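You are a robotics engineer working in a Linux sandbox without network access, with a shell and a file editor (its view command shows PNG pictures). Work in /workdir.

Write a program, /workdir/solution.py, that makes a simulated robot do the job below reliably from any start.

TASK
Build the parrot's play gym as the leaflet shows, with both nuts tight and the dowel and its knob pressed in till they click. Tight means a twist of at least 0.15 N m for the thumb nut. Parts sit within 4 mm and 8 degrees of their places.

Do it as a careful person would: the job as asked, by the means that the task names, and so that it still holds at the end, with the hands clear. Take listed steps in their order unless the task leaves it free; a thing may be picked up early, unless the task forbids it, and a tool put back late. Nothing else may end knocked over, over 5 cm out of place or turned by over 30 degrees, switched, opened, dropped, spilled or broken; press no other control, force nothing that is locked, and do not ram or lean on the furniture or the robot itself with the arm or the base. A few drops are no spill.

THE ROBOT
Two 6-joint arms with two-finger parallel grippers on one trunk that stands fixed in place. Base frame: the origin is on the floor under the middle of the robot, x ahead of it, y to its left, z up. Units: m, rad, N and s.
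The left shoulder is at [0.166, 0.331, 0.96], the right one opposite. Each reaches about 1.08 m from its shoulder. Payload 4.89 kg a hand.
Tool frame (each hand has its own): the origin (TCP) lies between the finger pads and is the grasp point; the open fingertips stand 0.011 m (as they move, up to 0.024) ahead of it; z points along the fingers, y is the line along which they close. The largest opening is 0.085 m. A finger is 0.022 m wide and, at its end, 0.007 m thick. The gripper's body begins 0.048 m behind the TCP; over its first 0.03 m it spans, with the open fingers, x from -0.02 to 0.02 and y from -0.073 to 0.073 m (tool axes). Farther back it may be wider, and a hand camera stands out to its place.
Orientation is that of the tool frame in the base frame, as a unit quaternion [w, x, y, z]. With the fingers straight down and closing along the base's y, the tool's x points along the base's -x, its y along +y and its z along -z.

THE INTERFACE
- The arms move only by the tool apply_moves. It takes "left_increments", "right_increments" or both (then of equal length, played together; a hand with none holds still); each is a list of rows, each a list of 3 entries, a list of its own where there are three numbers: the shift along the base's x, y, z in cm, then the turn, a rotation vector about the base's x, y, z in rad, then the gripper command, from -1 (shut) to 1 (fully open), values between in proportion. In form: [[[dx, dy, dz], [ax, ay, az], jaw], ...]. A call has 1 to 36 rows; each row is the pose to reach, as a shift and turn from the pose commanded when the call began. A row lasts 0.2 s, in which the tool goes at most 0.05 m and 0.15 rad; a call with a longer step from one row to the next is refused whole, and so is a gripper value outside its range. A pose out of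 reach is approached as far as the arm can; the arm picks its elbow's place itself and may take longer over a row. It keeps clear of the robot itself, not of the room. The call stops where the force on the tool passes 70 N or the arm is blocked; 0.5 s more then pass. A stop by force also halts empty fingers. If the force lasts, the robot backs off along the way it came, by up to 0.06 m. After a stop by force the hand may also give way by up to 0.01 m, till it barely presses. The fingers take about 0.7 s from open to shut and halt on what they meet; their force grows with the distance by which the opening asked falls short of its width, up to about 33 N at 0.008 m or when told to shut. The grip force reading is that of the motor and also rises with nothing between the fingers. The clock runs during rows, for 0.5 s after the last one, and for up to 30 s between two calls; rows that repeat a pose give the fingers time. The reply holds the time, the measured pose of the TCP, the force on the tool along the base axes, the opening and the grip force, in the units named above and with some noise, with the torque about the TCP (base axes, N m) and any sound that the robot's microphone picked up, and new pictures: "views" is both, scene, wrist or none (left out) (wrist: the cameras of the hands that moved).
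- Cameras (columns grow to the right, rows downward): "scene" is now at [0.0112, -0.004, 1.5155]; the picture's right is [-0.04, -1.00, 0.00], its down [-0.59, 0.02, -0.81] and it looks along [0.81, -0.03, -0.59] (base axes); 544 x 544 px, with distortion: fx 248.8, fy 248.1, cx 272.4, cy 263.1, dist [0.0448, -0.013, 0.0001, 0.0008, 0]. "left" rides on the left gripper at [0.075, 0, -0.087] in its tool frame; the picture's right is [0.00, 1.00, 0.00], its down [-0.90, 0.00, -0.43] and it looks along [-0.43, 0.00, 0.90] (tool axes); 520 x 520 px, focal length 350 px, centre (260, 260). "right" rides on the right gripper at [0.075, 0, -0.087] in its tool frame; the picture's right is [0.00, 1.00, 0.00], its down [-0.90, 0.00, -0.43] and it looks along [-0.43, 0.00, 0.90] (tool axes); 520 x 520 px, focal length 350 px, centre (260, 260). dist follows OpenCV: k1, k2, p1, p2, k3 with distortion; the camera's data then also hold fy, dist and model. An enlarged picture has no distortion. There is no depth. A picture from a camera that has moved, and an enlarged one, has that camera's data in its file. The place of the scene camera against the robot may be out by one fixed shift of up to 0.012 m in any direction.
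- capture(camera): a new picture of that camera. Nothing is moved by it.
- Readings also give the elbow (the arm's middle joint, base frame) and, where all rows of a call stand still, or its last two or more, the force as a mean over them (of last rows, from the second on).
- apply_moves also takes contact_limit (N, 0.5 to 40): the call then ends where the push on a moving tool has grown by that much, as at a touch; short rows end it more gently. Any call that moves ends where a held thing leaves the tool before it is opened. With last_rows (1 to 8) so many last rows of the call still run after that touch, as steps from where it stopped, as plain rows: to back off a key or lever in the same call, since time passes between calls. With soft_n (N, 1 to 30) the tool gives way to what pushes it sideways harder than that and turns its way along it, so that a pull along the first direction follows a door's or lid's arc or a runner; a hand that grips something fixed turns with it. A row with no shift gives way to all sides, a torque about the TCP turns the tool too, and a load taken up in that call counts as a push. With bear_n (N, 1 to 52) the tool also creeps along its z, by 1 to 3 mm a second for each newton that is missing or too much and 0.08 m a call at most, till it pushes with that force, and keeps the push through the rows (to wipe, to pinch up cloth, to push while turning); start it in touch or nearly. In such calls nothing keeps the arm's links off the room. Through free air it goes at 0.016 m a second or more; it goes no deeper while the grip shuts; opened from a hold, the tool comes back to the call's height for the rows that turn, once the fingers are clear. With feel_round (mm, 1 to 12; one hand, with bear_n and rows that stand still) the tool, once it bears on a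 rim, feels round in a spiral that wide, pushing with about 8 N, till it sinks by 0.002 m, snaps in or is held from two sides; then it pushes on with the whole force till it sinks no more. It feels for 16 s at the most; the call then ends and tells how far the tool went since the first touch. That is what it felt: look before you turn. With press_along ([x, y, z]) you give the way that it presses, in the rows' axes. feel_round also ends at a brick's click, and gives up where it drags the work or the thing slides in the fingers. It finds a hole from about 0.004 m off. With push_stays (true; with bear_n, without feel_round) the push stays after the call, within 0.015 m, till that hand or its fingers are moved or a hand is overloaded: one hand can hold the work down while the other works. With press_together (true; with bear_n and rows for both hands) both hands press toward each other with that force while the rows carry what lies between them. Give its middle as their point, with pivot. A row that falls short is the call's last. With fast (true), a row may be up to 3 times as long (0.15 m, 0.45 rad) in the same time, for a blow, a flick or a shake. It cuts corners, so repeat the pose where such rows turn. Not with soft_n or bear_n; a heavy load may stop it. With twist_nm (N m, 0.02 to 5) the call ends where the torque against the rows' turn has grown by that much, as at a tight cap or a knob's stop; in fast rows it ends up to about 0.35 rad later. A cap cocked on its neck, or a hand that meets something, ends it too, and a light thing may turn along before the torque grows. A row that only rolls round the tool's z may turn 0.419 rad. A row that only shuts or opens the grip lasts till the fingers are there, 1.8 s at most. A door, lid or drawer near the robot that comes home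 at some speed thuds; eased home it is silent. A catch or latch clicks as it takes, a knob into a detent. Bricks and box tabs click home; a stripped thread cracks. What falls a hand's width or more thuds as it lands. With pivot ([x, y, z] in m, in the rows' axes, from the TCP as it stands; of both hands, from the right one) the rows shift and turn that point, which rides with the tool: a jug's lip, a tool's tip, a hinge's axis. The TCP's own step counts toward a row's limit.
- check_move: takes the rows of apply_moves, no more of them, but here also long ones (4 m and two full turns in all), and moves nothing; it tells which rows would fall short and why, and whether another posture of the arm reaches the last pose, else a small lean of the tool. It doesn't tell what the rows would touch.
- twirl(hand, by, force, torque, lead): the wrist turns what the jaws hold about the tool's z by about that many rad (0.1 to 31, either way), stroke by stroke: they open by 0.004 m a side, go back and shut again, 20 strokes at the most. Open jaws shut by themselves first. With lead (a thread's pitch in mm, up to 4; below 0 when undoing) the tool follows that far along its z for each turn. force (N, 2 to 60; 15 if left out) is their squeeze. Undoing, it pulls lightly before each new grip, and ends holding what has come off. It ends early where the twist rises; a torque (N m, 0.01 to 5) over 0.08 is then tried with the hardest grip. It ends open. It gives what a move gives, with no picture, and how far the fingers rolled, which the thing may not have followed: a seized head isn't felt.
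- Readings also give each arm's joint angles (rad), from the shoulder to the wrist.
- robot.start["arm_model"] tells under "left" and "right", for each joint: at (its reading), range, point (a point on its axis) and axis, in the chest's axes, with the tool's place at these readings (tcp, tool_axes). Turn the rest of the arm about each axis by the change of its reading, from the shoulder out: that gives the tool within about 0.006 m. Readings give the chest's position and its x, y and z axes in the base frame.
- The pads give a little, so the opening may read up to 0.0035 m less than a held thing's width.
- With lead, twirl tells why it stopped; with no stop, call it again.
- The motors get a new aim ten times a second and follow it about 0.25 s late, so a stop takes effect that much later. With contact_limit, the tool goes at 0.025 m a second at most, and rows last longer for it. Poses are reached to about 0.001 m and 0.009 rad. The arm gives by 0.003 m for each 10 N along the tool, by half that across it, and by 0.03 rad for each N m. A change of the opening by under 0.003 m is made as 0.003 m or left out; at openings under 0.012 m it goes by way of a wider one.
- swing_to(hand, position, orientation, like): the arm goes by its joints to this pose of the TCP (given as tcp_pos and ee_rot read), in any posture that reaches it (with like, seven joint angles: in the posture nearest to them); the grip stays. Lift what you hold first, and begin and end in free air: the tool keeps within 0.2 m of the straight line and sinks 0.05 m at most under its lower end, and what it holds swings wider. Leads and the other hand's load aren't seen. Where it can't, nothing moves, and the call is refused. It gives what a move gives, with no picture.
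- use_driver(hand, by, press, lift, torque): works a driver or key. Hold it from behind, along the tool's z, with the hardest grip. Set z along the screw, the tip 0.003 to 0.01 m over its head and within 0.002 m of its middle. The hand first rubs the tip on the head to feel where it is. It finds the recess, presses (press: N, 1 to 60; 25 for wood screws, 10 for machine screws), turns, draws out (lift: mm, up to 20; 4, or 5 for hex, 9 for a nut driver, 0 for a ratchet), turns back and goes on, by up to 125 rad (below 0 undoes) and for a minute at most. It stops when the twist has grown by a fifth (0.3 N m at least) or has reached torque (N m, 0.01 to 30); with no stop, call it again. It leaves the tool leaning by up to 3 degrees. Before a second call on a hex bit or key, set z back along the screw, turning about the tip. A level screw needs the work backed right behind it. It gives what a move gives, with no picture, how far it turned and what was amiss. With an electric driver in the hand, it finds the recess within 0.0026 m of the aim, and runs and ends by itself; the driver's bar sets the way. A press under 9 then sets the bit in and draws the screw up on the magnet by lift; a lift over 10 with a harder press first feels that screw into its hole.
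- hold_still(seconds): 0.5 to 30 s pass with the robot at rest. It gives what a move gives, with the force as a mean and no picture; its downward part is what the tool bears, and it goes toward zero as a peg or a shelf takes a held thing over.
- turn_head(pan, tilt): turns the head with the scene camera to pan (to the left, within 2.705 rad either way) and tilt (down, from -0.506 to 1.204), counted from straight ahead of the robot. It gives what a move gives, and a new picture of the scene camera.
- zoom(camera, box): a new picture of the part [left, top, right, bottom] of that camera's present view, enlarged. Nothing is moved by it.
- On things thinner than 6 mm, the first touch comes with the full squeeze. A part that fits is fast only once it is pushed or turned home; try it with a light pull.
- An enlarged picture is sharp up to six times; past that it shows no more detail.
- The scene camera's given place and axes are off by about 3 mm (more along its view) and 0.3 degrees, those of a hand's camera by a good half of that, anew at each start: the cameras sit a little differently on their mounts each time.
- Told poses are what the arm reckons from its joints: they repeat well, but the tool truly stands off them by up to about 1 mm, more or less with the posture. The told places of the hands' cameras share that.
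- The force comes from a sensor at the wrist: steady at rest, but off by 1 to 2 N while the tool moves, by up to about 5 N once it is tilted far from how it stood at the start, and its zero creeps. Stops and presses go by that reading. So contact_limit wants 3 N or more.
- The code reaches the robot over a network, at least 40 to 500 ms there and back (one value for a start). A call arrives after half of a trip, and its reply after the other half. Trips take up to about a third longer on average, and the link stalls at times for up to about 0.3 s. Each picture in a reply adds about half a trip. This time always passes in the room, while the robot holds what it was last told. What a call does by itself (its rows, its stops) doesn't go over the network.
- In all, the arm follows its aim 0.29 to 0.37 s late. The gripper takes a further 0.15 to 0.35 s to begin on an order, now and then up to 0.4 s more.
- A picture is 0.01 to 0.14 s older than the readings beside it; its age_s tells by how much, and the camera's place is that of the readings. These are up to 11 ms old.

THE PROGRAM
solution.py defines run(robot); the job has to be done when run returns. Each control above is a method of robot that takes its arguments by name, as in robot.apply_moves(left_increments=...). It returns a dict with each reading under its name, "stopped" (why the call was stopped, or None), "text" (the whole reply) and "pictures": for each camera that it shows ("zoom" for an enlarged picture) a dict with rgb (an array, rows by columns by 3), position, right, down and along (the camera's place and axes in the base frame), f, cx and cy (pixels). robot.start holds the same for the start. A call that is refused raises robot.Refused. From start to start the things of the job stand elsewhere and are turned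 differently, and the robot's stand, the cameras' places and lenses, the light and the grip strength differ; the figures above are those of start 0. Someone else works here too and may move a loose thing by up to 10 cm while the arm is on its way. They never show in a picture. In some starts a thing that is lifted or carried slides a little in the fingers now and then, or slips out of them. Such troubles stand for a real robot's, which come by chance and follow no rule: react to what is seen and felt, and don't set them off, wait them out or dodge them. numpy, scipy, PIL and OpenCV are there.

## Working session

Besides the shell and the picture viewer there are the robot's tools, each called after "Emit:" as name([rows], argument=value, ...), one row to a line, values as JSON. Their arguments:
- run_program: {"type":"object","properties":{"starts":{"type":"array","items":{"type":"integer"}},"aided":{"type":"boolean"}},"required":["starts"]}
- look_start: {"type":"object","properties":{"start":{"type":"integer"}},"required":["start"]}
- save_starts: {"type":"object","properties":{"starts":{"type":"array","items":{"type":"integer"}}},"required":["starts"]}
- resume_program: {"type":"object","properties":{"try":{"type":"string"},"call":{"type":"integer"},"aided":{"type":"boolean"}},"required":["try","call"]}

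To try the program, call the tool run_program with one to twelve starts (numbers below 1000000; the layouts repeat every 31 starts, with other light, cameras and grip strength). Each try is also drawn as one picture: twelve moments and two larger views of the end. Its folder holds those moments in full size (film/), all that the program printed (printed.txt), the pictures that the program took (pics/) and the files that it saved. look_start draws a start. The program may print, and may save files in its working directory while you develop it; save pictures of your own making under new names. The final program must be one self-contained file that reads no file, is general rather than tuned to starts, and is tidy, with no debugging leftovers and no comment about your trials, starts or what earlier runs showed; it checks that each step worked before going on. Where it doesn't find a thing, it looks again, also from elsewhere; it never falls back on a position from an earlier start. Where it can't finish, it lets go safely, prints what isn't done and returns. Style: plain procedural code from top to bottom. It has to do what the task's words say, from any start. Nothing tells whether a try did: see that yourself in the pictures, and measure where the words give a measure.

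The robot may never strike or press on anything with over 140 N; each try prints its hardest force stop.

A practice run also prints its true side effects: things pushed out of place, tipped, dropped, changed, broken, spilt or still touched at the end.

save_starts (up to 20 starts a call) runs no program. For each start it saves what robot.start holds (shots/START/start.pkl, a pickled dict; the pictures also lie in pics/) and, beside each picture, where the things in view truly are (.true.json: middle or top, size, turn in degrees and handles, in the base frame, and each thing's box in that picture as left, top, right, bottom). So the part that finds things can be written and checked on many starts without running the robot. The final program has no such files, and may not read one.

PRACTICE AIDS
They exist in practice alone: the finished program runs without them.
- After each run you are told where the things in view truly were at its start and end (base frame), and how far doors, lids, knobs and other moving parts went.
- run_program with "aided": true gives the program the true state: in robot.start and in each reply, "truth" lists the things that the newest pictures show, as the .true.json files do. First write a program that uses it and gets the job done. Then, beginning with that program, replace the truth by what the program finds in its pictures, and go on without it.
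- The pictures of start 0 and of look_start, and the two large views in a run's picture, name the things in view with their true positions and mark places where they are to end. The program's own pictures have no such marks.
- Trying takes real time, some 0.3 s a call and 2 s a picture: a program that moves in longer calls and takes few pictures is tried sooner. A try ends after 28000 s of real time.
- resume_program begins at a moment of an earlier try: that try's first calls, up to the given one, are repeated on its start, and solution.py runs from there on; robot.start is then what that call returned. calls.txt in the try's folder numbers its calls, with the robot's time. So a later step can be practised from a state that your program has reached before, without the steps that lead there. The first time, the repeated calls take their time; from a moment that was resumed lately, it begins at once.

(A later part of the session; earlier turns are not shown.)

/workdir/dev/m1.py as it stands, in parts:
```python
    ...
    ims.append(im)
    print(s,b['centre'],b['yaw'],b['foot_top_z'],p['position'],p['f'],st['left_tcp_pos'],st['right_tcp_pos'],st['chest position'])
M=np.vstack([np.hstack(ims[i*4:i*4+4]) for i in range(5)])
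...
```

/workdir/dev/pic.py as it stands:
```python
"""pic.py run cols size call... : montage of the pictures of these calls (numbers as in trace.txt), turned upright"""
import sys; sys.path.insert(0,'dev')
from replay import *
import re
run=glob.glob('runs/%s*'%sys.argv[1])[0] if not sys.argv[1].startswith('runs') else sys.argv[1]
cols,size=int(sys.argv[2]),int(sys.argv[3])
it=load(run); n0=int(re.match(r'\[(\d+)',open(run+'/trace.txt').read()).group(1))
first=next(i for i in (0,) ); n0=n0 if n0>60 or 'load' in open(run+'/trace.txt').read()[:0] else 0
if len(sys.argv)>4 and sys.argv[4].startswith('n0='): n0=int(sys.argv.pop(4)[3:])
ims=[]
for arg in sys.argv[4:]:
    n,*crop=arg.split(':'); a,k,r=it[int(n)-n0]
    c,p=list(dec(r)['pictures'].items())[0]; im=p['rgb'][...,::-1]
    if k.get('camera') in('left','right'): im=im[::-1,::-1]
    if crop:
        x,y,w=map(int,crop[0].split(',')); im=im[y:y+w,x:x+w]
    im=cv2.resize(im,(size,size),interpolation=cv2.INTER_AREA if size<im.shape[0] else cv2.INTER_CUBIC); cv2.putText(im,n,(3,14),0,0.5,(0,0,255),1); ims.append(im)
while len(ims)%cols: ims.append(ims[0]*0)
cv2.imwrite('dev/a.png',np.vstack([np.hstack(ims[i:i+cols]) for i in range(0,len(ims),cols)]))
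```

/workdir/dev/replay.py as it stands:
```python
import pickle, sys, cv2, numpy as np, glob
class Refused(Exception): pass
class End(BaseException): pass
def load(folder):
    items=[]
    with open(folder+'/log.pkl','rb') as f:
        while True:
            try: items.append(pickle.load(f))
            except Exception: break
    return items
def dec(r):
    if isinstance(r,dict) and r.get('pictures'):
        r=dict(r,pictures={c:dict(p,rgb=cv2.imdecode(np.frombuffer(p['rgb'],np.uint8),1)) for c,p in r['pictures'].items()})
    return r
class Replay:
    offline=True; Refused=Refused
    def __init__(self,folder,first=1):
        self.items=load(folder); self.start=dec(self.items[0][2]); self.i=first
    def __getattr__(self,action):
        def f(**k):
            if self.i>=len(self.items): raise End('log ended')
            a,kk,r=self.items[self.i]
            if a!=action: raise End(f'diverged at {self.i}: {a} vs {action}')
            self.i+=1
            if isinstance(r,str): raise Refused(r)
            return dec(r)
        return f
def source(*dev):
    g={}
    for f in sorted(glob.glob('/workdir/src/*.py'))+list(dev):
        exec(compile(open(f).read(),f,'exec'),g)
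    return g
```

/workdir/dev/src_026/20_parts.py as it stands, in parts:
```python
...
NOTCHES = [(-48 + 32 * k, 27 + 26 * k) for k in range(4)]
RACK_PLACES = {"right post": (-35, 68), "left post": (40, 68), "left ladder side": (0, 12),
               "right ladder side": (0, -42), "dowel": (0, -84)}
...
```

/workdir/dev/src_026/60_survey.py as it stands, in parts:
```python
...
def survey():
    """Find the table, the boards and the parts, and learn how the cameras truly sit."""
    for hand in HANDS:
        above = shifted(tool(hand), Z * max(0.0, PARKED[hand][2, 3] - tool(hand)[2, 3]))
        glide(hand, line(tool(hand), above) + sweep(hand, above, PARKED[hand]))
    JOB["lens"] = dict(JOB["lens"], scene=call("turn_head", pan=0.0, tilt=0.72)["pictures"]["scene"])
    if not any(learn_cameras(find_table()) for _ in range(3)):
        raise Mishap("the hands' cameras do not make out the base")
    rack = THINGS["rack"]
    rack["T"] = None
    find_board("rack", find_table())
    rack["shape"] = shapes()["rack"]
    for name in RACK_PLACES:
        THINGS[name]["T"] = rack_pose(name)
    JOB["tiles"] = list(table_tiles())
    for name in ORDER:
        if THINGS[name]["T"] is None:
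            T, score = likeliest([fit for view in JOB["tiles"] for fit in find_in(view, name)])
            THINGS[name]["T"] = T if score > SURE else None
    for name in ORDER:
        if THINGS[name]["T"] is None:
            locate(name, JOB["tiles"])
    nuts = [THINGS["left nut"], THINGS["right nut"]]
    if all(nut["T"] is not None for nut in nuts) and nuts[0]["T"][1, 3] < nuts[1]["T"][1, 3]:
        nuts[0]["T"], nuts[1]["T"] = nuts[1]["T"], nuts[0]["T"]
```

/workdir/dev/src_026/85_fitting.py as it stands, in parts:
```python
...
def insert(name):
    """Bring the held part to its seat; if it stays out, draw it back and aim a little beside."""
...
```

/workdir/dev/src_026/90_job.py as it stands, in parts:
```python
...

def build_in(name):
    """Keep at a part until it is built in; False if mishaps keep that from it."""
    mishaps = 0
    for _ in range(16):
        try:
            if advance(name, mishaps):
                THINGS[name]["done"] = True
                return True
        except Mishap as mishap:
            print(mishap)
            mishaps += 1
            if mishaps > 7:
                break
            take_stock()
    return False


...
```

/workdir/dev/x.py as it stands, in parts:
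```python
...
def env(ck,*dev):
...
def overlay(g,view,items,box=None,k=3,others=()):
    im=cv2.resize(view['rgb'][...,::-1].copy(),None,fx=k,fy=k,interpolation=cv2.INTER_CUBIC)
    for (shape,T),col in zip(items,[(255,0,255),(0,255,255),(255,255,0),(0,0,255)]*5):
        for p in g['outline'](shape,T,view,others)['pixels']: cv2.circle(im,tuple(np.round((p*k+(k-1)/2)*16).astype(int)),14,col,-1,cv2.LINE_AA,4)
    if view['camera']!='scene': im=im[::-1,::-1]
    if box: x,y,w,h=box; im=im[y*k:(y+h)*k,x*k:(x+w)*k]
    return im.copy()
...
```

```bash
cd /workdir; cat src/80_handling.py src/85_fitting.py
```

```text
# ---------------------------------------------------------------- taking and placing

def feel_along(hand, poses, limit):
    """Run through poses until the tool meets something; True if it did."""
    return play(hand, poses, contact_limit=limit) is not None


def take(name, plan):
    """Pick the part up; False if it lies otherwise than was planned for."""
    hand, thing, source = plan["hand"], THINGS[name], plan["source"]
    opening = plan["width"] + source["gap"]
    JOB["jaw"][hand] = min(opening, JOB["jaw"][hand])
    travel(hand, plan["hover"])
    if not sight(look(hand), name):
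        thing["doubt"] = THINGS[thing["on"] or name]["doubt"] = True
        raise Mishap(f"the {name} is not where it was")
    change = thing["T"] @ inverse(source["T"])
    at, hover = change @ plan["take"], change @ plan["hover"]
    if gap_between(at, plan["take"]) > 0.04:
        source = dict(source, T=thing["T"], gripped=change @ source["gripped"], others=solids([name]))
        if not in_reach(hand, at) or access(hand, source, at, plan["width"])[0] is None:
            return False
    JOB["jaw"][hand] = opening
    glide(hand, line(tool(hand), hover) + [hover] * 2)
    if not feel_along(hand, line(hover, at, 0.005) + [at], 7):
        set_jaw(hand, 0.0)
    width = float(reading(hand, "opening"))
    if JOB["jaw"][hand] == 0 and -0.004 < width - plan["width"] < 0.002:
        thing.update(hand=hand, width=width,
                     in_hand=inverse(tool(hand)) @ at @ inverse(plan["leave"]) @ plan["target"]["T"])
        if not feel_along(hand, line(at, shifted(at, Z * source["lift"]), 0.004), 18):
            thing["on"] = None
            return True
    thing.update(hand=None, doubt=True)
    set_jaw(hand, opening)
    go_straight(hand, hover)
    raise Mishap(f"the fingers did not get the {name} up")


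def size_up(hand, name, built_in):
    """Measure the held part, and what it is to go onto, in one picture."""
    thing, view = THINGS[name], look(hand)
    fit_in_hand(view, name)
    held = [(thing["shape"], thing["T"], MM)]
    if built_in and not fit_base(view, held):
        raise Mishap("the base is not where it was")
    for mate in thing["mates"] if built_in else ():
        fit_mate(view, mate, held)


def line_up(hand, name, goal, height, built_in):
    """Carry the part to a height over its goal, with a look on the way in case it has slid down."""
    thing = THINGS[name]
    travel(hand, drawn_in(hand, goal(height + SLIDE) @ inverse(thing["in_hand"])))
    size_up(hand, name, built_in)
    for allowed in (0.002, 0.002, 0.0025, 0.003):
        T = goal(height) @ inverse(thing["in_hand"])
        JOB["aim"][hand] = tool(hand)
        if not in_reach(hand, shifted(T, -0.003 * T[:3, 2])):
            raise Mishap(f"the {name} has shifted too far in the fingers")
        over = shifted(T, Z * max(0.0, tool(hand)[2, 3] - T[2, 3]) / 2)
        if feel_along(hand, line(tool(hand), over, 0.005) + line(over, T, 0.005) + [T], 6):
            go_straight(hand, shifted(tool(hand), Z * 0.015))
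        size_up(hand, name, built_in)
        if farthest(thing["shape"], goal(height), thing["T"]) < allowed:
            return
    raise Mishap(f"the {name} cannot be lined up")


def lower(hand, name, goal, top, entry, limit):
    """Lower the part towards its goal until it meets something; returns how far it stays short."""
    thing, heights, height = THINGS[name], [top, top], top
    while height > -4 * MM:
        height -= 1.3 * MM if height < 6 * MM or -5 * MM < height - entry < 3 * MM else 3.5 * MM
        heights.append(height)
    feel_along(hand, [goal(height) @ inverse(thing["in_hand"]) for height in heights], limit)
    return thing["T"][2, 3] - goal(0.0)[2, 3]


def let_go(hand, name):
    """Open the fingers and draw the hand away from the part."""
    thing = THINGS[name]
    thing.update(hand=None, last=thing["T"])
    opening = thing["width"] + FINGER_GAP
    set_jaw(hand, opening)
    away = way_out(hand, tool(hand), opening, [(thing["shape"], thing["T"], 0.0)], solids([name]))[0]
    go_straight(hand, shifted(tool(hand), -0.05 * tool(hand)[:3, 2]) if away is None else away, 0.012)


def lay_down(name, T):
    """Put the held part down at a resting pose."""
    thing, hand = THINGS[name], THINGS[name]["hand"]

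    def goal(height):
        return shifted(T, Z * height)

    line_up(hand, name, goal, HOVER, False)
    lower(hand, name, goal, HOVER, 0.0, 3.5)
    let_go(hand, name)
    thing["T"] = T


def regard_as(name, plan):
    """Of the held part's like turns, go by the one that the plan has chosen."""
    THINGS[name]["in_hand"] = inverse(plan["leave"]) @ plan["target"]["T"]
    check_hold(plan["hand"])


def put_aside(name):
    """Lay the held part down wherever its grip allows; False if that is nowhere."""
    plan = plan_shift(name)
    if plan:
        regard_as(name, plan)
        lay_down(name, plan["target"]["T"])
    return plan is not None


def set_down_as_held(name):
    """Lower the held part onto a free spot just as it hangs in the fingers, and let it topple if it will."""
    thing, hand = THINGS[name], THINGS[name]["hand"]
    cloud = apply(thing["T"], thing["shape"]["cloud"])
    foot = np.r_[cloud[:, :2].mean(0), cloud[:, 2].min()]
    goals = (shifted(tool(hand), spot + 0.03 * Z - foot) for spot in free_spots(name, solids(), 12))
    goal = next((T for T in goals if in_reach(hand, T) and route(hand, T, (0.016, 0.008))), None)
    if goal is None:
        raise Mishap(f"there is no place to lay the {name} down")
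    travel(hand, goal)
    feel_along(hand, line(goal, shifted(goal, -0.035 * Z), 0.003), 4)
    let_go(hand, name)
    thing["doubt"] = True


def remoteness(T):
    """How far the farther post stands from the shoulder on its side, with the base at the pose T."""
    holes = apply(T, np.c_[POST_HOLES, (0, 0)] * MM)
    return max(EASY_REACH, *np.hypot(holes[:, 0] - 0.06, np.abs(holes[:, 1]) - 0.42))


def best_shift(cost, others):
    """A clear shift of the base that lowers the cost of its pose without crowding other things much; or None."""
    shape, start = THINGS["base"]["shape"], THINGS["base"]["T"]
    berth = max(MM, room(shape, start, others, 0.007) - MM)

    def burden(shift):
        T = shifted(start, shift)
        return cost(T) + 0.2 * np.linalg.norm(shift) - sum(room(shape, T, [solid], 0.025) for solid in others)

    shifts = [(burden(shift), *shift) for shift in box(np.arange(-0.1, 0.05, 0.01), np.arange(-0.08, 0.09, 0.01), [0])
              if cost(shifted(start, shift)) < cost(start) - 0.012]
    worst = burden(0 * X) - 0.008
    return next((np.array(shift) for value, *shift in sorted(shifts) if value < worst
                 and all(room(shape, T, others, berth) >= berth for T in line(start, shifted(start, shift), 0.008))), None)


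def on_strip(pitch):
    """The tool pose with a fingertip in each of the base's two slots."""
    tips = np.array([*np.mean(LADDER_SLOTS, 0), BASE_TOP - 5.5 + 11 * np.sin(np.radians(pitch))]) * MM
    return THINGS["base"]["T"] @ pointing(tips, 0, pitch) @ pose(-Z * reach_of_tips(STRIP))


def slide_base(cost):
    """Slide the base to a pose of less cost, held by the strip between its empty slots; False if that can't be done."""
    base, opening = THINGS["base"], STRIP + 0.0055
    riders = [name for name in ORDER if THINGS[name]["on"] == "base"]
    others = solids(["base", *riders])
    shift = None if any(THINGS[name]["kind"] == "side" for name in riders) else best_shift(cost, others)
    holds = [] if shift is None else [
        (pose_costs(hand, on_strip(pitch), 0.08), hand, pitch) for hand in HANDS for pitch in range(0, 40, 5)
        if all(in_reach(hand, T) and hand_room(hand, T, opening, others, 0.005) >= 0.005
               for T in line(on_strip(pitch), shifted(on_strip(pitch), shift), 0.015))]
    if not holds or min(holds)[0] == np.inf:
        return False
    _, hand, pitch = min(holds)
    JOB["jaw"][hand] = opening
    travel(hand, shifted(on_strip(pitch), Z * 0.04))
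    if not fit_base(look(hand)):
        raise Mishap("the base is not where it was")
    go_straight(hand, shifted(on_strip(pitch), Z * 0.012), 0.01)
    feel_along(hand, line(tool(hand), on_strip(pitch), 0.002) + [on_strip(pitch)], 5)
    set_jaw(hand, 0.0)
    at = tool(hand)
    if abs(reading(hand, "opening") - STRIP) < 0.004:
        feel_along(hand, line(at, shifted(at, shift), 0.004) + [shifted(at, shift)], 25)
        settle("base", shifted(base["T"], (tool(hand) - at)[:3, 3] * [1, 1, 0]))
    set_jaw(hand, opening)
    go_straight(hand, shifted(tool(hand), Z * 0.04), 0.01)
    if not fit_base(look(hand)):
        raise Mishap("the base has not come along")
    return True


# ---------------------------------------------------------------- building in

def short_of_seat(name):
    return THINGS[name]["T"][2, 3] - seat_pose(name)[2, 3]


def bear_down(hand, force, **options):
    """Push straight down with this force."""
    play(hand, [JOB["aim"][hand]] * 7, bear_n=force, press_along=[0, 0, -1], **options)


def ease_off(hand):
    """Take the push off again: the arm's aim has crept on beyond the tool while it pushed."""
    for _ in range(5):
        push = reading(hand, "wrist_force")[2] - JOB["free force"][hand]
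        if push > 14:
            bear_down(hand, 6)
        elif push > 2:
            play(hand, [shifted(JOB["aim"][hand], Z * push * 0.5 * MM)] * 2)
    JOB["aim"][hand] = tool(hand)


def press_home(hand, forces):
    """Push down ever harder until a click is heard."""
    for force in forces:
        if not JOB["clicked"]:
            bear_down(hand, force)
    ease_off(hand)


def press_top(name):
    """Press on the part's top with the shut fingertips, held as upright as the reach allows."""
    thing, others = THINGS[name], solids([name, *THINGS[name]["mates"]])
    top = apply(thing["T"], thing["shape"]["high"] * Z)
    poses = [(hand, pointing(top, yaw, pitch) @ pose(-Z * reach_of_tips(0.0)))
             for hand in HANDS for yaw in range(-180, 180, 15) for pitch in range(0, 35, 4)]
    for hand, T in sorted(poses, key=lambda pair: pose_costs(*pair, LIFT_OFF) + 40 * pair[1][2, 2]):
        if pose_costs(hand, T, LIFT_OFF) < np.inf and hand_room(hand, shifted(T, -0.012 * Z), 0.0, others, 0.004) >= 0.004:
            set_jaw(hand, 0.0)
            travel(hand, shifted(T, Z * LIFT_OFF))
            feel_along(hand, line(tool(hand), shifted(T, -0.01 * Z), 0.002), 5)
            press_home(hand, (25, 40, 52))
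            go_straight(hand, shifted(T, Z * LIFT_OFF))
            return


def swing_limits(hand, name, T, opening):
    """How far (rad) the tool can swing about the nut's axis from the pose T, clockwise and back."""
    others, axis, limits = solids([name]), THINGS[name]["T"][:3, 3], []
    for way in (-1, 1):
        angle = 0.0
        while angle < 2.0:
            U = turned(T, way * (angle + 0.06) * Z, axis)
            if posture(hand, U)["stretch"] > MAX_STRETCH - 0.008 or hand_room(hand, U, opening, others, 2 * MM) < LEAST_ROOM:
                break
            angle += 0.06
        limits.append(way * angle)
    return limits


def arc(T, axis, start, end, step=0.12):
    return [turned(T, angle * Z, axis) for angle in np.linspace(start, end, int(abs(end - start) / step) + 2)[1:]]


def tighten(hand, name):
    """Run the held nut down its stud, stroke by stroke, until it bears a twist; False if it never does."""
    thing, opening = THINGS[name], THINGS[name]["width"] + FINGER_GAP
    axis, T = thing["T"][:3, 3], tool(hand)
    grip = shifted(T, -Z * max(0.0, short_of_seat(name) - 2 * MM))
    end, start = swing_limits(hand, name, grip, opening)
    angle, turns = 0.0, 0.0
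    for _ in range(int(25 * 2 * np.pi / (start - end)) if start - end > 0.3 else 0):
        stopped = play(hand, arc(T, axis, angle, end), twist_nm=NUT_TWIST)
        reached = turn_between(T, tool(hand))[2]
        if stopped:
            reached -= 0.1
            play(hand, arc(T, axis, reached + 0.1, reached, 0.03) + [turned(T, reached * Z, axis)] * 2)
        twist = reading(hand, "wrist_torque")[2]
        turns += (angle - reached) / (2 * np.pi)
        height = seat_pose(name, max(0.0, thing["stop"] - turns * MM))[2, 3]
        thing.update(hand=None, on="base", T=pose([*axis[:2], height]))
        set_jaw(hand, opening)
        if stopped and twist - reading(hand, "wrist_torque")[2] > NUT_TWIST - 0.03:
            return True
        if turns > 10:
            break
        T, angle = grip, start
        glide(hand, arc(T, axis, reached, start))
        set_jaw(hand, 0.0)
        thing.update(hand=hand, in_hand=inverse(tool(hand)) @ thing["T"])
        check_hold(hand)
    return False


def thread_on(hand, name):
    """Find the dowel's tip with the held part's bore, trying round about if need be; False if it isn't found."""
    thing = THINGS[name]
    heights = thing["entry"] - np.arange(-3 * MM, min(12 * MM, thing["entry"] - thing["stop"]), 1.3 * MM)
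    for offset in [0 * X, *lathe([(3 * MM, 0)], 6), *lathe([(6 * MM, 0)], 12)]:
        poses = [seat_pose(name, height, offset) @ inverse(thing["in_hand"]) for height in heights]
        if feel_along(hand, line(tool(hand), poses[0], 0.003) + poses, 5):
            bear_down(hand, 8)
            ease_off(hand)
        if short_of_seat(name) < thing["entry"] - 4 * MM:
            return True
        go_straight(hand, shifted(tool(hand), Z * 0.005))
    return False


def work_in(hand, name, goal):
    """Lower the lined-up part to its goal, feeling for the way in if it is held up; False if it stays out."""
    thing = THINGS[name]
    enough, top, threaded = thing["stop"] + 1.5 * MM, thing["entry"] + HOVER, "dowel" in thing["mates"]
    if threaded:
        if not thread_on(hand, name):
            return False
        top = short_of_seat(name)
    lower(hand, name, goal, top, thing["entry"], 5)
    if short_of_seat(name) > enough:
        bear_down(hand, 10)
    if short_of_seat(name) > enough and not threaded:
        bear_down(hand, 12, feel_round=4)
    ease_off(hand)
    return short_of_seat(name) < max(enough, thing["entry"] - 7.5 * MM)


def press_dowel(hand):
    """Press the held dowel home; hard only if the fingers have room to slide down to its collar."""
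    thing, T = THINGS["dowel"], tool(hand)
    fingertips = apply(T, hand_shapes(in_mm(thing["width"]))[0]["cloud"])[:, 2].min()
    low = shifted(T, Z * (seat_pose("dowel")[2, 3] + 0.004 - fingertips))
    backed = in_reach(hand, low) and hand_room(hand, low, thing["width"], solids(), LEAST_ROOM) >= LEAST_ROOM
    press_home(hand, (18, 30, 42, 52) if backed else (16,))


def insert(name):
    """Bring the held part to its seat; if it stays out, draw it back and aim a little beside."""
    thing, hand = THINGS[name], THINGS[name]["hand"]
    JOB["clicked"], top = False, thing["entry"] + HOVER
    for offset in [0 * X] if "dowel" in thing["mates"] else 2.5 * MM * np.array([0 * X, X, -X, Y, -Y]):
        goal = functools.partial(seat_pose, name, offset=offset)
        line_up(hand, name, goal, top, True)
        if work_in(hand, name, goal):
            return
        if feel_along(hand, line(tool(hand), shifted(tool(hand), Z * max(0.0, top - short_of_seat(name))), 0.004), 18):
            return
    raise Mishap(f"the {name} does not go in")


def make_fast(name):
    """Tighten or press home the part that is at its seat, if it is of that kind, and let go of it."""
    thing, hand = THINGS[name], THINGS[name]["hand"]
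    if thing["kind"] == "nut":
        if hand is None:
            thing["T"], seat = seat_pose(name, max(0.0, short_of_seat(name))), dict(seat_site(name), lift=0.0)
            plan = choose_grip(seat, seat)
            if not (plan and take(name, plan)):
                raise Mishap(f"there is no grip for turning the {name}")
            hand = plan["hand"]
        thing["fast"] = tighten(hand, name)
    if hand:
        if thing["kind"] == "dowel":
            press_dowel(hand)
        thing.update(T=seat_pose(name, max(0.0, short_of_seat(name))), on="base")
        let_go(hand, name)
    if thing["kind"] in ("dowel", "knob"):
        if not JOB["clicked"]:
            press_top(name)
        thing["fast"] = JOB["clicked"]


def true_up(name):
    """Take the dowel by its top or by its knob and set it upright, for it can lean in its hole."""
    thing = THINGS[name]
    for _ in range(3):
        off = see_top(name)
        if np.linalg.norm(off) < 0.002:
            return
        place = site(name, thing["T"], 0.0, solids([name, "dowel"]))
        for costs in place["costs"].values():
            costs[place["at"][..., 2, 3] < THINGS["base"]["T"][2, 3] + 0.135] = np.inf
        plan = choose_grip(place, place)
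        if plan is None:
            raise Mishap(f"there is no grip for setting the {name} upright")
        hand, at, opening = plan["hand"], plan["take"], plan["width"] + FINGER_GAP
        travel(hand, plan["hover"])
        set_jaw(hand, opening)
        if not feel_along(hand, line(tool(hand), at, 0.005) + [at], 7):
            set_jaw(hand, 0.0)
            play(hand, line(at, shifted(at, -off), MM) + [shifted(at, -off)] * 2)
            set_jaw(hand, opening)
            thing["T"] = THINGS["base"]["T"] @ thing["seat"]
        go_straight(hand, shifted(plan["hover"], -off), 0.012)
```

```bash
cd /workdir; sed -n 232,250p runs/026_start48/calls.txt | tr '\n' ';'; python dev/pic.py runs/026_start48 4 330 234 240 242 244 258 275 278 291 304 310 312 685
```

```text
232 670.1 s zoom;233 675.6 s apply_moves;234 675.9 s capture;235 678.0 s apply_moves;236 680.7 s apply_moves;237 682.2 s apply_moves;238 684.3 s apply_moves;239 691.2 s apply_moves;240 691.5 s capture;241 695.0 s apply_moves;242 695.3 s capture;243 698.3 s apply_moves;244 698.5 s capture;245 702.5 s apply_moves;246 707.1 s apply_moves;247 708.6 s apply_moves;248 713.9 s apply_moves;249 715.6 s apply_moves;250 720.1 s apply_moves;
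```

View /workdir/dev/a.png

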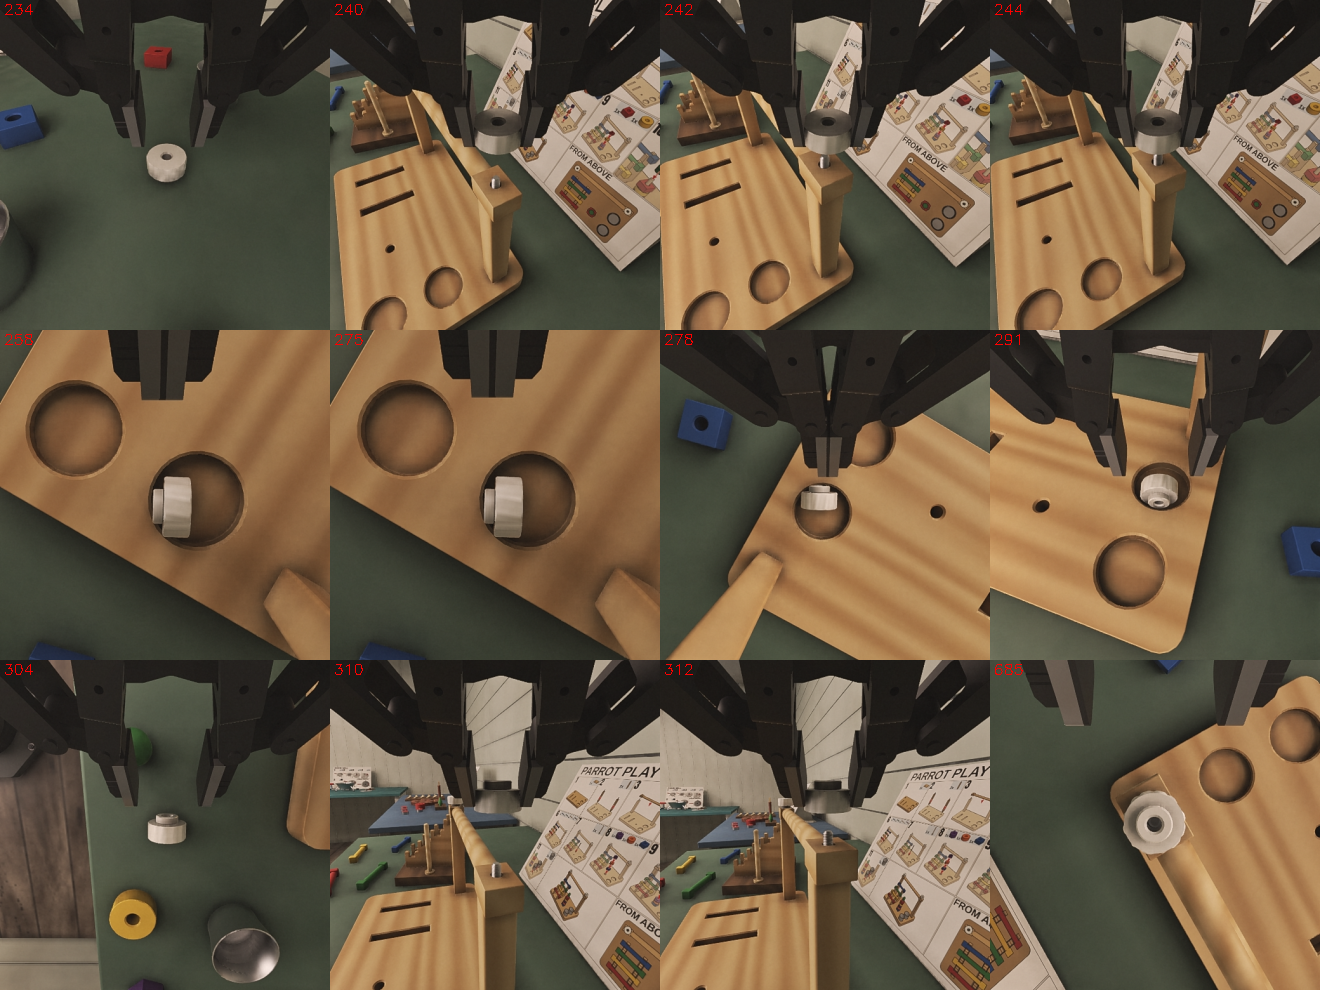

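```bash
cd /workdir; cat src/75_looking.py; ls runs/026_start48/ck; grep -n "nut" src/20_parts.py
```

```text
# ---------------------------------------------------------------- looking again

def sight(view, name):
    """Measure a thing anew about where it is believed to stand; False if it isn't there."""
    thing = THINGS[name]
    T, score = fit_near(name, thing["T"], view)
    if score < FOUND or farthest(thing["shape"], T, thing["T"]) > 0.004 and score < SURE:
        return False
    if thing["on"] == "rack":
        settle("rack", shifted(THINGS["rack"]["T"], (T - thing["T"])[:3, 3]))
    thing["T"] = T
    return True


def vantage(hand, points, suits):
    """Tool poses from which the hand's camera has the points in sight, along a line that suits; best first."""
    others, found, target = solids(), [], (points.min(0) + points.max(0)) / 2
    distance = 0.2 + 0.7 * np.linalg.norm(points - target, axis=1).max()
    for yaw, pitch, farther in itertools.product(range(-180, 180, 30), (-45, -25, 0, 20, 45), (0, 0.1)):
        T = viewpoint(hand, target, distance + farther, yaw, pitch)
        view = lens(hand, T)
        cost = pose_costs(hand, T, 0.0) + abs(pitch + 25) / 25 + 10 * farther
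        if cost < np.inf and suits(unit(target - view["T"][:3, 3])):
            found.append((cost + 12 * (1 - in_sight(view, points[::1 + len(points) // 40], others).mean()), T))
    return (T for _, T in sorted(found, key=lambda pair: pair[0])
            if hand_room(hand, T, FULL_OPENING, others, 0.025) >= 0.025)


def look_at(points, suits=np.any):
    """A hand's picture of some points, or None if neither hand can get one."""
    for hand in sorted(HANDS, key=lambda hand: (hand == "left") != (points[:, 1].mean() > 0)):
        for T in itertools.islice(vantage(hand, points, suits), 3) if held_by(hand) is None else ():
            park(other(hand))
            if route(hand, T):
                travel(hand, T)
                return look(hand, points, 0.06)
    return None


def look_round():
    """The head's pictures of the table with both arms out of the way, marked where they differ from the kept ones."""
    for hand in HANDS:
        park(hand)
    tiles = list(table_tiles())
    for view, before in zip(tiles, JOB["tiles"]):
        change = np.log((blurred(view, 1)[0] + 6) / (blurred(before, 1)[0] + 6))
        changed = (np.abs(change - np.median(change, (0, 1))).max(2) > 0.09).astype(np.uint8)
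        changed = cv2.morphologyEx(changed, cv2.MORPH_OPEN, np.ones((2, 2)))
        view["changed"] = cv2.morphologyEx(changed, cv2.MORPH_CLOSE, np.ones((13, 13))) > 0
    return tiles


def hidden_places(name):
    """Places on the table to search from above: first the last known one, then what the head can't see."""
    low, high = JOB["table outline"].min(0) + 0.05, JOB["table outline"].max(0) - 0.05
    spots = box(np.arange(low[0], min(high[0], 1.16), 0.02), np.arange(low[1], high[1], 0.02), [0])
    spots[:, 2] = level_under(spots) + 0.012
    others = solids([name])
    spots = spots[[all(near_depth(shape, T, spot[None], MM) > 0 for shape, T, _ in others) for spot in spots]]
    worth = np.where(in_sight(lens("scene"), spots, others), 0.03, 1.0)
    if THINGS[name]["last"] is not None:
        worth *= 1 + 20 * np.exp(-np.linalg.norm(spots[:, :2] - THINGS[name]["last"][:2, 3], axis=1) / 0.08)
    near = np.linalg.norm(spots[:, None, :2] - spots[:, :2], axis=2) < 0.11
    for _ in range(14):
        best = (near @ worth).argmax()
        yield spots[near[best]]
        worth[near[best]] *= 0.01


def usual_places(name):
    """Where a lost part may be without lying loose: where it was, at its seat or in the rack."""
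    thing = THINGS[name]
    if thing["last"] is None:
        return []
    period = KINDS[thing["kind"]]["rests"][0][1] if "dowel" in thing["mates"] else 0
    return ([thing["last"]] + [seat_pose(name, thing["stop"]) @ spin(Z, yaw) for yaw in np.arange(0, period or 1, 15)]
            + ([rack_pose(name)] if name in RACK_PLACES else []))


def confirm(name, guesses, first):
    """Check poses found in one view against a second view; the two together tell how high and how tipped it lies."""
    shape, others = THINGS[name]["shape"], solids([name])
    middle = apply(guesses[0], shape["middle"])
    ray = unit(middle - first["T"][:3, 3])
    second = look_at(apply(guesses[0], shape["skin"]), lambda sight_line: sight_line @ ray < 0.85)
    if second is None:
        return None, 0.0

    def level_fit(guess):
        T, score = fit_near(name, guess, second)
        U, first_score = fit_near(name, T, first)
        allowed = 0.004 if first["camera"] == "scene" else 0.002
        return T, np.sqrt(score * first_score) + 0.07 - 40 * max(0.0, farthest(shape, T, U) - allowed)

    def free_fit(guess):
        T = refine(shape, guess, [first, second], MOVES, others, reaches=(5, 3, 2, 1.2, 0.7))[0]
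        scores = [likeness(name, T, view, MOVES, [0.3 * MM] * 3 + [0.002] * 3)[1] for view in (first, second)]
        return T, np.sqrt(np.prod(scores)) * (apply(T, shape["cloud"])[:, 2].min() > JOB["table"] - 0.003)

    fits = [level_fit(T) for T in guesses]
    for T in guesses:
        length = T[:3, (shape["high"] - shape["low"]).argmax()]
        across = unit(np.cross(ray, length))
        tipped = [turned(turned(T, length * roll, middle), across * tip, middle)
                  for tip in np.arange(-0.7, 0.7, 0.005 / shape["size"]) for roll in (0, -0.35, 0.35)]
        shifts, spans = np.c_[[ray, length, across], np.zeros((3, 3))], (0.06, 0.2 * shape["size"], 0.003)
        fits += [free_fit(U) for U in search(shape, tipped, second, shifts, spans, 2 * MM, others, 4)]
    return likeliest(fits)


def locate(name, tiles):
    """Search for a part in the head's pictures, then from above with the hands' cameras; False if it isn't found."""
    thing = THINGS[name]
    thing.update(last=thing["last"] if thing["T"] is None else thing["T"], T=None, on=None, done=False, doubt=False,
                 sought=True)
    middle = thing["shape"]["middle"]
    for views in itertools.chain([tiles], ([look_at(place)] for place in hidden_places(name))):
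        finds = [(*fit, view) for view in views if view
                 for fit in find_in(view, name) + [likeness(name, T, view) for T in usual_places(name)]]
        finds = sorted((find for find in finds if find[1] > 0.5 * FOUND), key=lambda find: -find[1])
        for _ in range(3):
            if not finds:
                break
            best, _, view = finds[0]
            close = [np.linalg.norm(apply(T, middle) - apply(best, middle)) < 0.04 for T, _, _ in finds]
            T, score = confirm(name, [find[0] for find, near in zip(finds, close) if near and find[2] is view][:3], view)
            if score > FOUND + 0.1:
                racked = name in RACK_PLACES and lean(T) < 5 and np.linalg.norm((T - rack_pose(name))[:3, 3]) < 0.008
                thing.update(T=T, sought=False, on="rack" if racked else "base" if over_seat(name, T) else None)
                return True
            finds = [find for find, near in zip(finds, close) if not near]
    return False


def locate_board(name):
    """Find the base or the rack again, with all that stands on it, within a shove of where it was."""
    board = THINGS[name]
    riders = [part for part in ORDER if THINGS[part]["on"] == name and not THINGS[part]["hand"]]
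    shape = loaded(name, {part: inverse(board["T"]) @ THINGS[part]["T"] for part in riders})
    view, others = look("scene", apply(board["T"], shape["cloud"]), 0.12), solids([name, *riders])
    shoves = np.arange(-0.1, 0.11, 0.05)
    guesses = [shifted(board["T"] @ spin(Z, yaw), shove) for yaw in range(-35, 36, 7) for shove in box(shoves, shoves, [0])]
    starts = search(shape, guesses, view, FLAT_MOVES, (0.026, 0.026, shape["size"] / 16), 3 * MM, others, 8)
    T, share = likeliest([refine(shape, T, [view], FLAT_MOVES, others, reaches=(5, 3, 2, 1.2, 0.7))[:2] for T in starts])
    if share < 0.5 and (riders or name == "base"):
        raise Mishap(f"the {name} is not to be seen")
    if share >= 0.5 and farthest(shape, T, board["T"]) > 0.005:
        settle(name, T)
    board["doubt"] = False


def has_moved(name, tiles):
    """Whether the head's pictures have changed where the thing stood, and no longer show it there."""
    thing = THINGS[name]
    view, pixels = max(((view, outline(thing["shape"], thing["T"], view, solids([name]))["pixels"]) for view in tiles),
                       key=lambda pair: len(pair[1]))
    if len(pixels) < 15 or view["changed"][tuple(pixels.astype(int).T[::-1])].mean() < 0.3:
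        return False
    T, score = fit_near(name, thing["T"], view)
    return score < (SURE if name in BOARDS else FOUND) or farthest(thing["shape"], T, thing["T"]) > 0.008


def knocked_out(name, tiles):
    """Whether a part that was built in is plainly seen lying elsewhere."""
    if THINGS[name]["kind"] not in ("rung", "cup") or not has_moved(name, tiles):
        return False
    T, score = likeliest([fit for view in tiles for fit in find_in(view, name)])
    return score > SURE and np.linalg.norm((T - THINGS[name]["T"])[:2, 3]) > 0.04


def take_stock():
    """Look round, and find anew whatever is missing, in doubt or no longer where it was; returns the pictures."""
    tiles = look_round()
    for name in BOARDS:
        if THINGS[name]["doubt"] or has_moved(name, tiles):
            locate_board(name)
    for name in ORDER:
        thing = THINGS[name]
        if thing["done"]:
            thing["doubt"] = knocked_out(name, tiles)
        elif thing["T"] is not None and not (thing["hand"] or thing["on"] or thing["doubt"]):
            thing["doubt"] = has_moved(name, tiles)
    for name in ORDER:
        if THINGS[name]["doubt"] or THINGS[name]["T"] is None and not THINGS[name]["sought"]:
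            locate(name, tiles)
    return tiles


# ---------------------------------------------------------------- measuring at the seat

def fit_in_hand(view, name):
    """See how the part sits between the pads: as it was taken, slid down, or swung round as well."""
    thing, others = THINGS[name], solids()
    shape, start, closing = thing["shape"], view["tool"] @ thing["in_hand"], view["tool"][:3, 1]
    up = unit(Z - closing * closing[2])
    moves = np.kron(np.eye(2), [np.cross(closing, up), up, closing])[[0, 1, 5, 2, 3, 4]]

    def best_fit(guesses, trust, doubt):
        fits = [(start, 0.0)]
        for T, share, count in (refine(shape, guess, [view], moves, others, trust) for guess in guesses):
            shift = apply(T @ inverse(thing["in_hand"]), 0 * Z) - view["tool"][:3, 3]
            aside, rise = np.linalg.norm(shift - up * (shift @ up)), max(0.0, shift @ up)
            fits.append((T, share * count / (count + 5) - doubt - 20 * aside - 50 * rise))
        return likeliest(fits)

    near = [start] + search(shape, [start], view, moves[[0, 3]], (0.003, 0.0015), 0.5 * MM, others)
    lowered = [shifted(start, -up * drop) for drop in np.arange(0.002, 0.032, 0.0025)]
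    fits = [best_fit(near, (1.2 * MM, 0.2 * MM, 0.003, 0.7 * MM, 0.003, 0.003), 0.0),
            best_fit(lowered, (0.5 * MM, 2 * MM, 0.002, 0.7 * MM, 0.003, 0.003), 0.06)]
    if likeliest(fits)[1] < 0.6:
        swung = [turned(T, closing * angle, view["tool"][:3, 3])
                 for T in [start] + lowered[1::3] for angle in np.radians(np.arange(-45, 46, 3))]
        fits.append(best_fit(search(shape, swung, view, moves[:2], (0.006, 0.004), MM, others, 8),
                             (4 * MM, 4 * MM, 0.05, 0.7 * MM, 0.02, 0.02), 0.15))
    T = likeliest(fits)[0]
    thing.update(T=T, in_hand=inverse(view["tool"]) @ T)


def fit_base(view, held=()):
    """Measure the base anew, as far as the view shows enough of it; False if it isn't where it was."""
    base, others = THINGS["base"], solids(["base"]) + list(held)
    shape, start, trust = base["shape"], base["T"], (0.4 * MM, 0.4 * MM, 0.002)
    guesses = [start] + search(shape, [start], view, FLAT_MOVES, (0.009, 0.009, 0.004), 1.5 * MM, others)
    fits = [refine(shape, start, [view], FLAT_MOVES, others, trust, (4, 2.5, 1.5, 0.8, 0.5), guess) for guess in guesses]
    T, share, count = max(fits, key=lambda fit: fit[1] - 10 * farthest(shape, fit[0], start))
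    base["doubt"] = count >= 60 and share <= 0.5 and refine(shape, T, [view], FLAT_MOVES, others, trust, [4])[1] < 0.75
    if count >= 60 and share > 0.5:
        settle("base", T)
    return not base["doubt"]


def fit_mate(view, name, held=()):
    """Measure how a built-in part stands and leans; the view's own error in height is fitted along and left out."""
    thing, others = THINGS[name], solids([name]) + list(held)
    shape, start = thing["shape"], thing["T"]
    lever = start[:3, 3] - apply(start, shape["middle"])
    moves = np.r_[[np.r_[np.cross(lever, axis), axis] / np.linalg.norm(lever) for axis in (X, Y)], MOVES[:3]]
    guesses = [start] + search(shape, [start], view, moves[:2], (0.004, 0.004), 0.5 * MM, others)
    fits = [refine(shape, start, [view], moves, others, np.array([0.5, 0.5, 0.5, 0.5, 0.3]) * MM, (2, 1.5, 1, 0.7, 0.5), guess)
            for guess in guesses]
    T, share, count = max(fits, key=lambda fit: fit[1] - 20 * farthest(shape, fit[0], start))
    if count >= 20 and share > 0.4:
        thing["T"] = shifted(T, Z * (start - T)[2, 3])


def see_top(name):
    """Measure the leaning dowel from two sides, or its knob from above; returns how far the top stands off its place."""
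    thing = THINGS[name]
    points, top = apply(thing["T"], thing["shape"]["skin"]), thing["shape"]["high"] * Z
    if name == "dowel":
        views = [look_at(points, lambda ray: abs(ray @ way) < 0.3 and ray[2] > -0.8) for way in (Y, X)]
        for view in filter(None, views * 2):
            fit_base(view)
            fit_mate(view, name)
    else:
        view = look_at(points, lambda ray: ray[2] < -0.9)
        if view and fit_base(view):
            sight(view, name)
    return (apply(thing["T"], top) - apply(THINGS["base"]["T"] @ thing["seat"], top)) * [1, 1, 0]


def over_seat(name, T):
    """Whether the part, at this pose, is at its seat or on the way into it."""
    offset = (T - seat_pose(name))[:3, 3]
    return lean(T) < 10 and np.linalg.norm(offset[:2]) < 0.012 and offset[2] < THINGS[name]["entry"] + 0.004


def inspect(view, name):
    """Measure how a part sits at its seat; True if it is home, False if it is askew or isn't there."""
    thing = THINGS[name]
    fit_base(view)
    for mate in thing["mates"]:
        fit_mate(view, mate)
    seat, trust = seat_pose(name), (0.7 * MM, 0.7 * MM, 2 * MM, 0.02, 0.02, 0.03)
    guesses = [shifted(seat, Z * height) for height in np.arange(0, thing["entry"] + 0.006, 0.003)]
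    fits = [likeness(name, T, view, MOVES, trust) for T in guesses + [T for T in [thing["T"]] if T is not None]]
    T, score = max(fits, key=lambda fit: fit[1] + 0.05 * (fit is fits[0]))
    if score < FOUND:
        thing.update(last=seat, T=None, on=None)
        return False
    home = abs(T[2, 3] - seat[2, 3]) < 2.8 * MM and np.linalg.norm(turn_between(T, seat)) < np.radians(6)
    thing.update(T=seat if home else T, on="base")
    return home


102.pkl
121.pkl
232.pkl
249.pkl
260.pkl
266.pkl
283.pkl
51.pkl
824.pkl
84.pkl
52:        "nut": make_shape([lathe([(8, 0), (8, 5)]), lathe([(14, 5), (14, 16.2), (13.2, 17)])],
```

```bash
cd /workdir; cat src/20_parts.py; cat > dev/n1.py <<'E'
import sys; sys.path.insert(0,'dev')
from x import *
g=env('runs/026_start48/ck/232.pkl')
ims=[]
f0=g['size_up']
def su(hand,name,b):
    f0(hand,name,b)
    n=g['JOB']['robot'].n+232
    v=g['as_view'](hand,list(dec(g['it'][n][2])['pictures'].values())[0])
    th=g['THINGS']
    ims.append(overlay(g,v,[(th[name]['shape'],th[name]['T']),(th['right post']['shape'],th['right post']['T'])],(190,140,150,150),4))
    print(n,g['_p'](th[name]['T']),g['_p'](th['right post']['T']),(th[name]['in_hand'][:3,3]*1000).round(1))
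g['size_up']=su
try: g['build_in']('right nut')
except BaseException as e: print('end',repr(e)[:100])
cv2.imwrite('dev/a.png',np.hstack(ims[:3]))
for n in range(244,250):
    r=g['it'][n][2]; print(n,r.get('right_tcp_pos'),r.get('right_wrist_force'),r.get('right_wrist_torque'),r.get('right_opening'),r.get('stopped'))
E
OMP_NUM_THREADS=1 timeout 300 python dev/n1.py 2>&1 | head -30
```

```text
# ---------------------------------------------------------------- the kit and the hand (mm)
# A part's frame has z up as it is built in, x towards the back of the gym and y to its left.

POST_HOLES = [(68, 135), (68, -135)]
LADDER_SLOTS = [(-27, 108), (-27, 42)]
STRIP = 0.0535                       # the width (m) of the wood between the two slots
DOWEL_HOLE = (-40, -38)
CUP_HOLES = [(6, -118), (-62, -118)]
BASE_TOP = 25
NOTCHES = [(-48 + 32 * k, 27 + 26 * k) for k in range(4)]
RACK_PLACES = {"right post": (-35, 68), "left post": (40, 68), "left ladder side": (0, 12),
               "right ladder side": (0, -42), "dowel": (0, -84)}
RACK_TOP = 21


def base_shape():
    arc = np.radians(np.arange(0, 91, 15))
    rim = [(sx * (84 + 16 * np.cos(a)), sy * (144 + 16 * np.sin(a))) for sx in (1, -1) for sy in (1, -1) for a in arc]
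    holes = ([oblong(x, y, 8.15, 8.15) for x, y in POST_HOLES] + [oblong(x, y, 40.25, 6.25) for x, y in LADDER_SLOTS]
             + [circle(*DOWEL_HOLE, 5.15)] + [circle(x, y, 22.5, 48) for x, y in CUP_HOLES])
    return make_shape([slab(rim, (0, BASE_TOP), [0, 1, 2])],
                      [row for hole in holes for row in mouth(hole, BASE_TOP, 1.4)], mesh=8)


def side_shape():
    pieces = [box((-40, 40), (-6, 6), (-12, 0))]
    for x, z in NOTCHES:
        pieces.append(box((x - 16, x + 16), (-6, 6), (0, z)))
        for s in (1, -1):
            tooth = [(x + s * a, z + b) for a, b in ((16, 0), (7.4, 0), (7.4, 11), (9.4, 13), (16, 13))]
            pieces.append(slab(tooth, (-6, 6), [0, 2, 1]))
    return make_shape(pieces)


def bored(piece, height):
    ring = circle(0, 0, 5.5)
    return make_shape([piece], mouth(ring, height, 1.3) + mouth(ring, 0, 1.3, -1), spacing=2)


@functools.lru_cache(maxsize=None)
def shapes():
    ends = (1, -1)
    bolt_holes = [row for s in ends for z, up in ((18, 1), (0, -1))
                  for row in mouth(circle(0, 135 * s, 3.8, 16), z, 0.05, up)]
    return {
        "base": base_shape(),
        "rack": make_shape([box((-75, 75), (-100, 100), (0, RACK_TOP))], mesh=8),
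        "post": make_shape([rounded((-11, 11), (-11, 11), (0, 150), 1.8), box((-8, 8), (-8, 8), (-16, 0)),
                            lathe([(2.9, 150), (2.9, 175), (1.9, 176)], 16)]),
        "perch": make_shape([rod_y(9, (-118, 118)) + [0, 0, 9]]
                            + [box((-12, 12), (118 * s, 152 * s), (0, 18)) for s in ends], bolt_holes),
        "nut": make_shape([lathe([(8, 0), (8, 5)]), lathe([(14, 5), (14, 16.2), (13.2, 17)])],
                          mouth(circle(0, 0, 3.3, 16), 17, 1.3) + mouth(circle(0, 0, 3.3, 16), 0, 1.3, -1)),
        "side": side_shape(),
        "rung": make_shape([rod_y(7, (-40.5, 40.5))]
                           + [rounded((-9.5, 9.5), sorted((40.5 * s, 56.5 * s)), (-9.5, 9.5), 3) for s in ends],
                           spacing=1.7),
        "dowel": make_shape([lathe([(11, 1), (11, 6.5)]), lathe([(5, 6.5), (5, 117), (3, 119)], 24),
                             lathe([(3.5, -15), (5, -13.5), (5, 1)], 24)],
                            mouth(circle(0, 0, 3)[::-1], 119, 0) + mouth(circle(0, 0, 5)[::-1], 117, 0)),
        "block": bored(box((-15.9, 15.9), (-15.9, 15.9), (0, 18)), 18),
        "hexagon": bored(lathe([(19.8, 0), (19.8, 18)], 6)[:, [1, 0, 2]], 18),
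        "wheel": bored(lathe([(18.2, 0), (19, 0.8), (19, 15.2), (18.2, 16)], 48), 16),
        "knob": make_shape([lathe([(12, 0), (12, 18), (9, 24), (4, 26)])], mouth(circle(0, 0, 5), 0, 1.3, -1), 2),
        "cup": make_shape([lathe([(21.4, 0), (21.9, 0.5), (21.9, 12)], 48), lathe([(21.9, 12), (25, 36)], 48)]),
    }


def reach_of_tips(opening):
    """How far (m) the fingertips stand ahead of the TCP at this opening."""
    return np.sqrt(0.0575 ** 2 - (0.037 - (FULL_OPENING - opening) / 2) ** 2) - 0.033


@functools.lru_cache(maxsize=None)
def hand_shapes(opening_mm, with_camera=True):
    """The two pads, and the rest of the hand with its camera, in the tool frame."""
    y, z = opening_mm / 2, reach_of_tips(opening_mm * MM) / MM
    pads, body = [], []
    for s in (1, -1):
        pads.append(box((-11, 11), (s * y, s * (y + 7)), (z - 37.5, z)))
        body.append(box((-9, 9), (s * (y + 7), s * (y + 13.5)), (z - 40, z - 6)))
        elbow = (60 + 0.17 * opening_mm, -66 - 0.22 * opening_mm)
        lower = slab([(y + 1, z - 38), (y + 14, z - 38), (y + 30, z - 42), (y + 34, z - 50)], (-14, 14), [2, 0, 1])
        upper = slab([(min(y + 1, 7), -78), (y + 1, z - 50), (36, -92), elbow, (elbow[0] - 8, elbow[1] - 8),
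                      (y + 34, z - 50)], (-19.5, 19.5), [2, 0, 1])
        body.append(np.vstack([lower, upper]) * [1, s, 1])
    camera = apply(spin([0, 1, 0], -25.5), box((-14, 14), (-16, 16), (-12, 12))) + [80, 0, -98]
    body += [slab([(-20, -47), (20, -47), (-41, -82), (41, -82), (-37, -101), (37, -101)], (-13, 13), [2, 0, 1]),
             lathe([(38, -100), (38, -150)], 12), box((-55, -30), (-20, 20), (-118, -83)), camera,
             slab([(36, -114), (36, -126), (72, -111), (68, -100)], (-7, 7), [0, 2, 1])]
    return make_shape(pads, spacing=50, mesh=5), make_shape(body if with_camera else body[:-2], spacing=50, mesh=10)


[232 669s] plan right nut right c3.3 t20 a-16 undr s0.528 -> t20 a60 undr s0.763  grip [-3. -4. 30.] (2s)
[234 676s]  sight right nut True d(-1.5 0.6 0.0 | 0.0 0.0 0.0) true?
[238 684s]  take True F[0.  0.5 0.7] T[-0.06  0.   -0.02] o26.2
[240 691s]  in hand 0.45 0.24 0.40 d(1.5 1.4 0.0 | -0.0 0.0 -0.0) true?
240 (937.5 -211.1 968.3 y-0.5 l0.2) (936.6 -211.6 764.4 y-0.3 l0.0) [ 4.2  0.1 30.4]
[242 695s]  in hand 0.58 0.25 0.57 d(1.4 1.5 0.0 | 0.0 -0.0 0.0) true?
242 (938.9 -210.8 948.3 y-0.2 l0.2) (936.3 -211.7 764.4 y-0.3 l0.1) [ 2.3 -0.5 31.1]
[244 698s]  in hand 0.66 0.39 d(0.2 0.3 0.0 | 0.0 -0.0 0.0) true?
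244 (936.3 -211.5 948.1 y-0.2 l0.2) (936.7 -211.7 764.4 y-0.3 l0.1) [ 2.  -0.5 31.2]
[245 702s]  lower short 4.9 dF [-0.1 -0.2  1.2] stopped
[248 714s]   text: heard: thud
[249 716s] MISHAP in tighten the right nut has slipped out of the fingers
the right nut has slipped out of the fingers
[255 734s]  confirm scene ['(1179 129 753 y96 l90)', '(1203 126 748 y1 l0)', '(1210 127 748 y1 l180)'] -> (1182 124 753 y87 l90) 0.42 flat ['0.42', '0.28', '0.26']
[258 748s]  confirm scene ['(857 -198 778 y-146 l90)', '(859 -201 773 y1 l0)', '(863 -201 773 y2 l180)'] -> (861 -198 774 y-121 l88) 0.69 flat ['0.57', '0.50', '0.52']
[258 748s]  locate right nut True (861 -198 774 y-121 l88) None true?
[258 748s]  stock
[258 748s] plan right nut right c8.3 t2 a-121 undr s0.730 -> t0 a-0 undr s0.534 STAGE(675.0 -233.5 753.4 y90.0 l90.0) grip [-20.   0.  10.] (10s)
[260 765s]  sight right nut False d(0.0 0.0 0.0 | 0.0 0.0 0.0) true?
[260 765s] MISHAP in take the right nut is not where it was
the right nut is not where it was
[266 785s]  confirm scene ['(1180 129 753 y96 l90)', '(1205 126 748 y-2 l0)', '(1194 125 748 y1 l180)'] -> (1179 125 753 y87 l90) 0.55 flat ['0.55', '0.22', '0.23']
[266 785s]  locate right nut True (1179 125 753 y87 l90) None true?
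[266 785s]  stock
[266 785s] plan right nut None
[266 785s] plan SHIFT right nut None
[266 785s] plan ASKEW right nut None
[266 785s] MISHAP in fetch there is no grip for the right nut
there is no grip for the right nut
[272 809s]  confirm scene ['(1182 129 753 y96 l90)', '(1180 129 753 y96 l90)', '(1196 125 748 y1 l0)'] -> (1184 125 753 y87 l90) 0.43 flat ['0.43', '0.22', '0.24']
```

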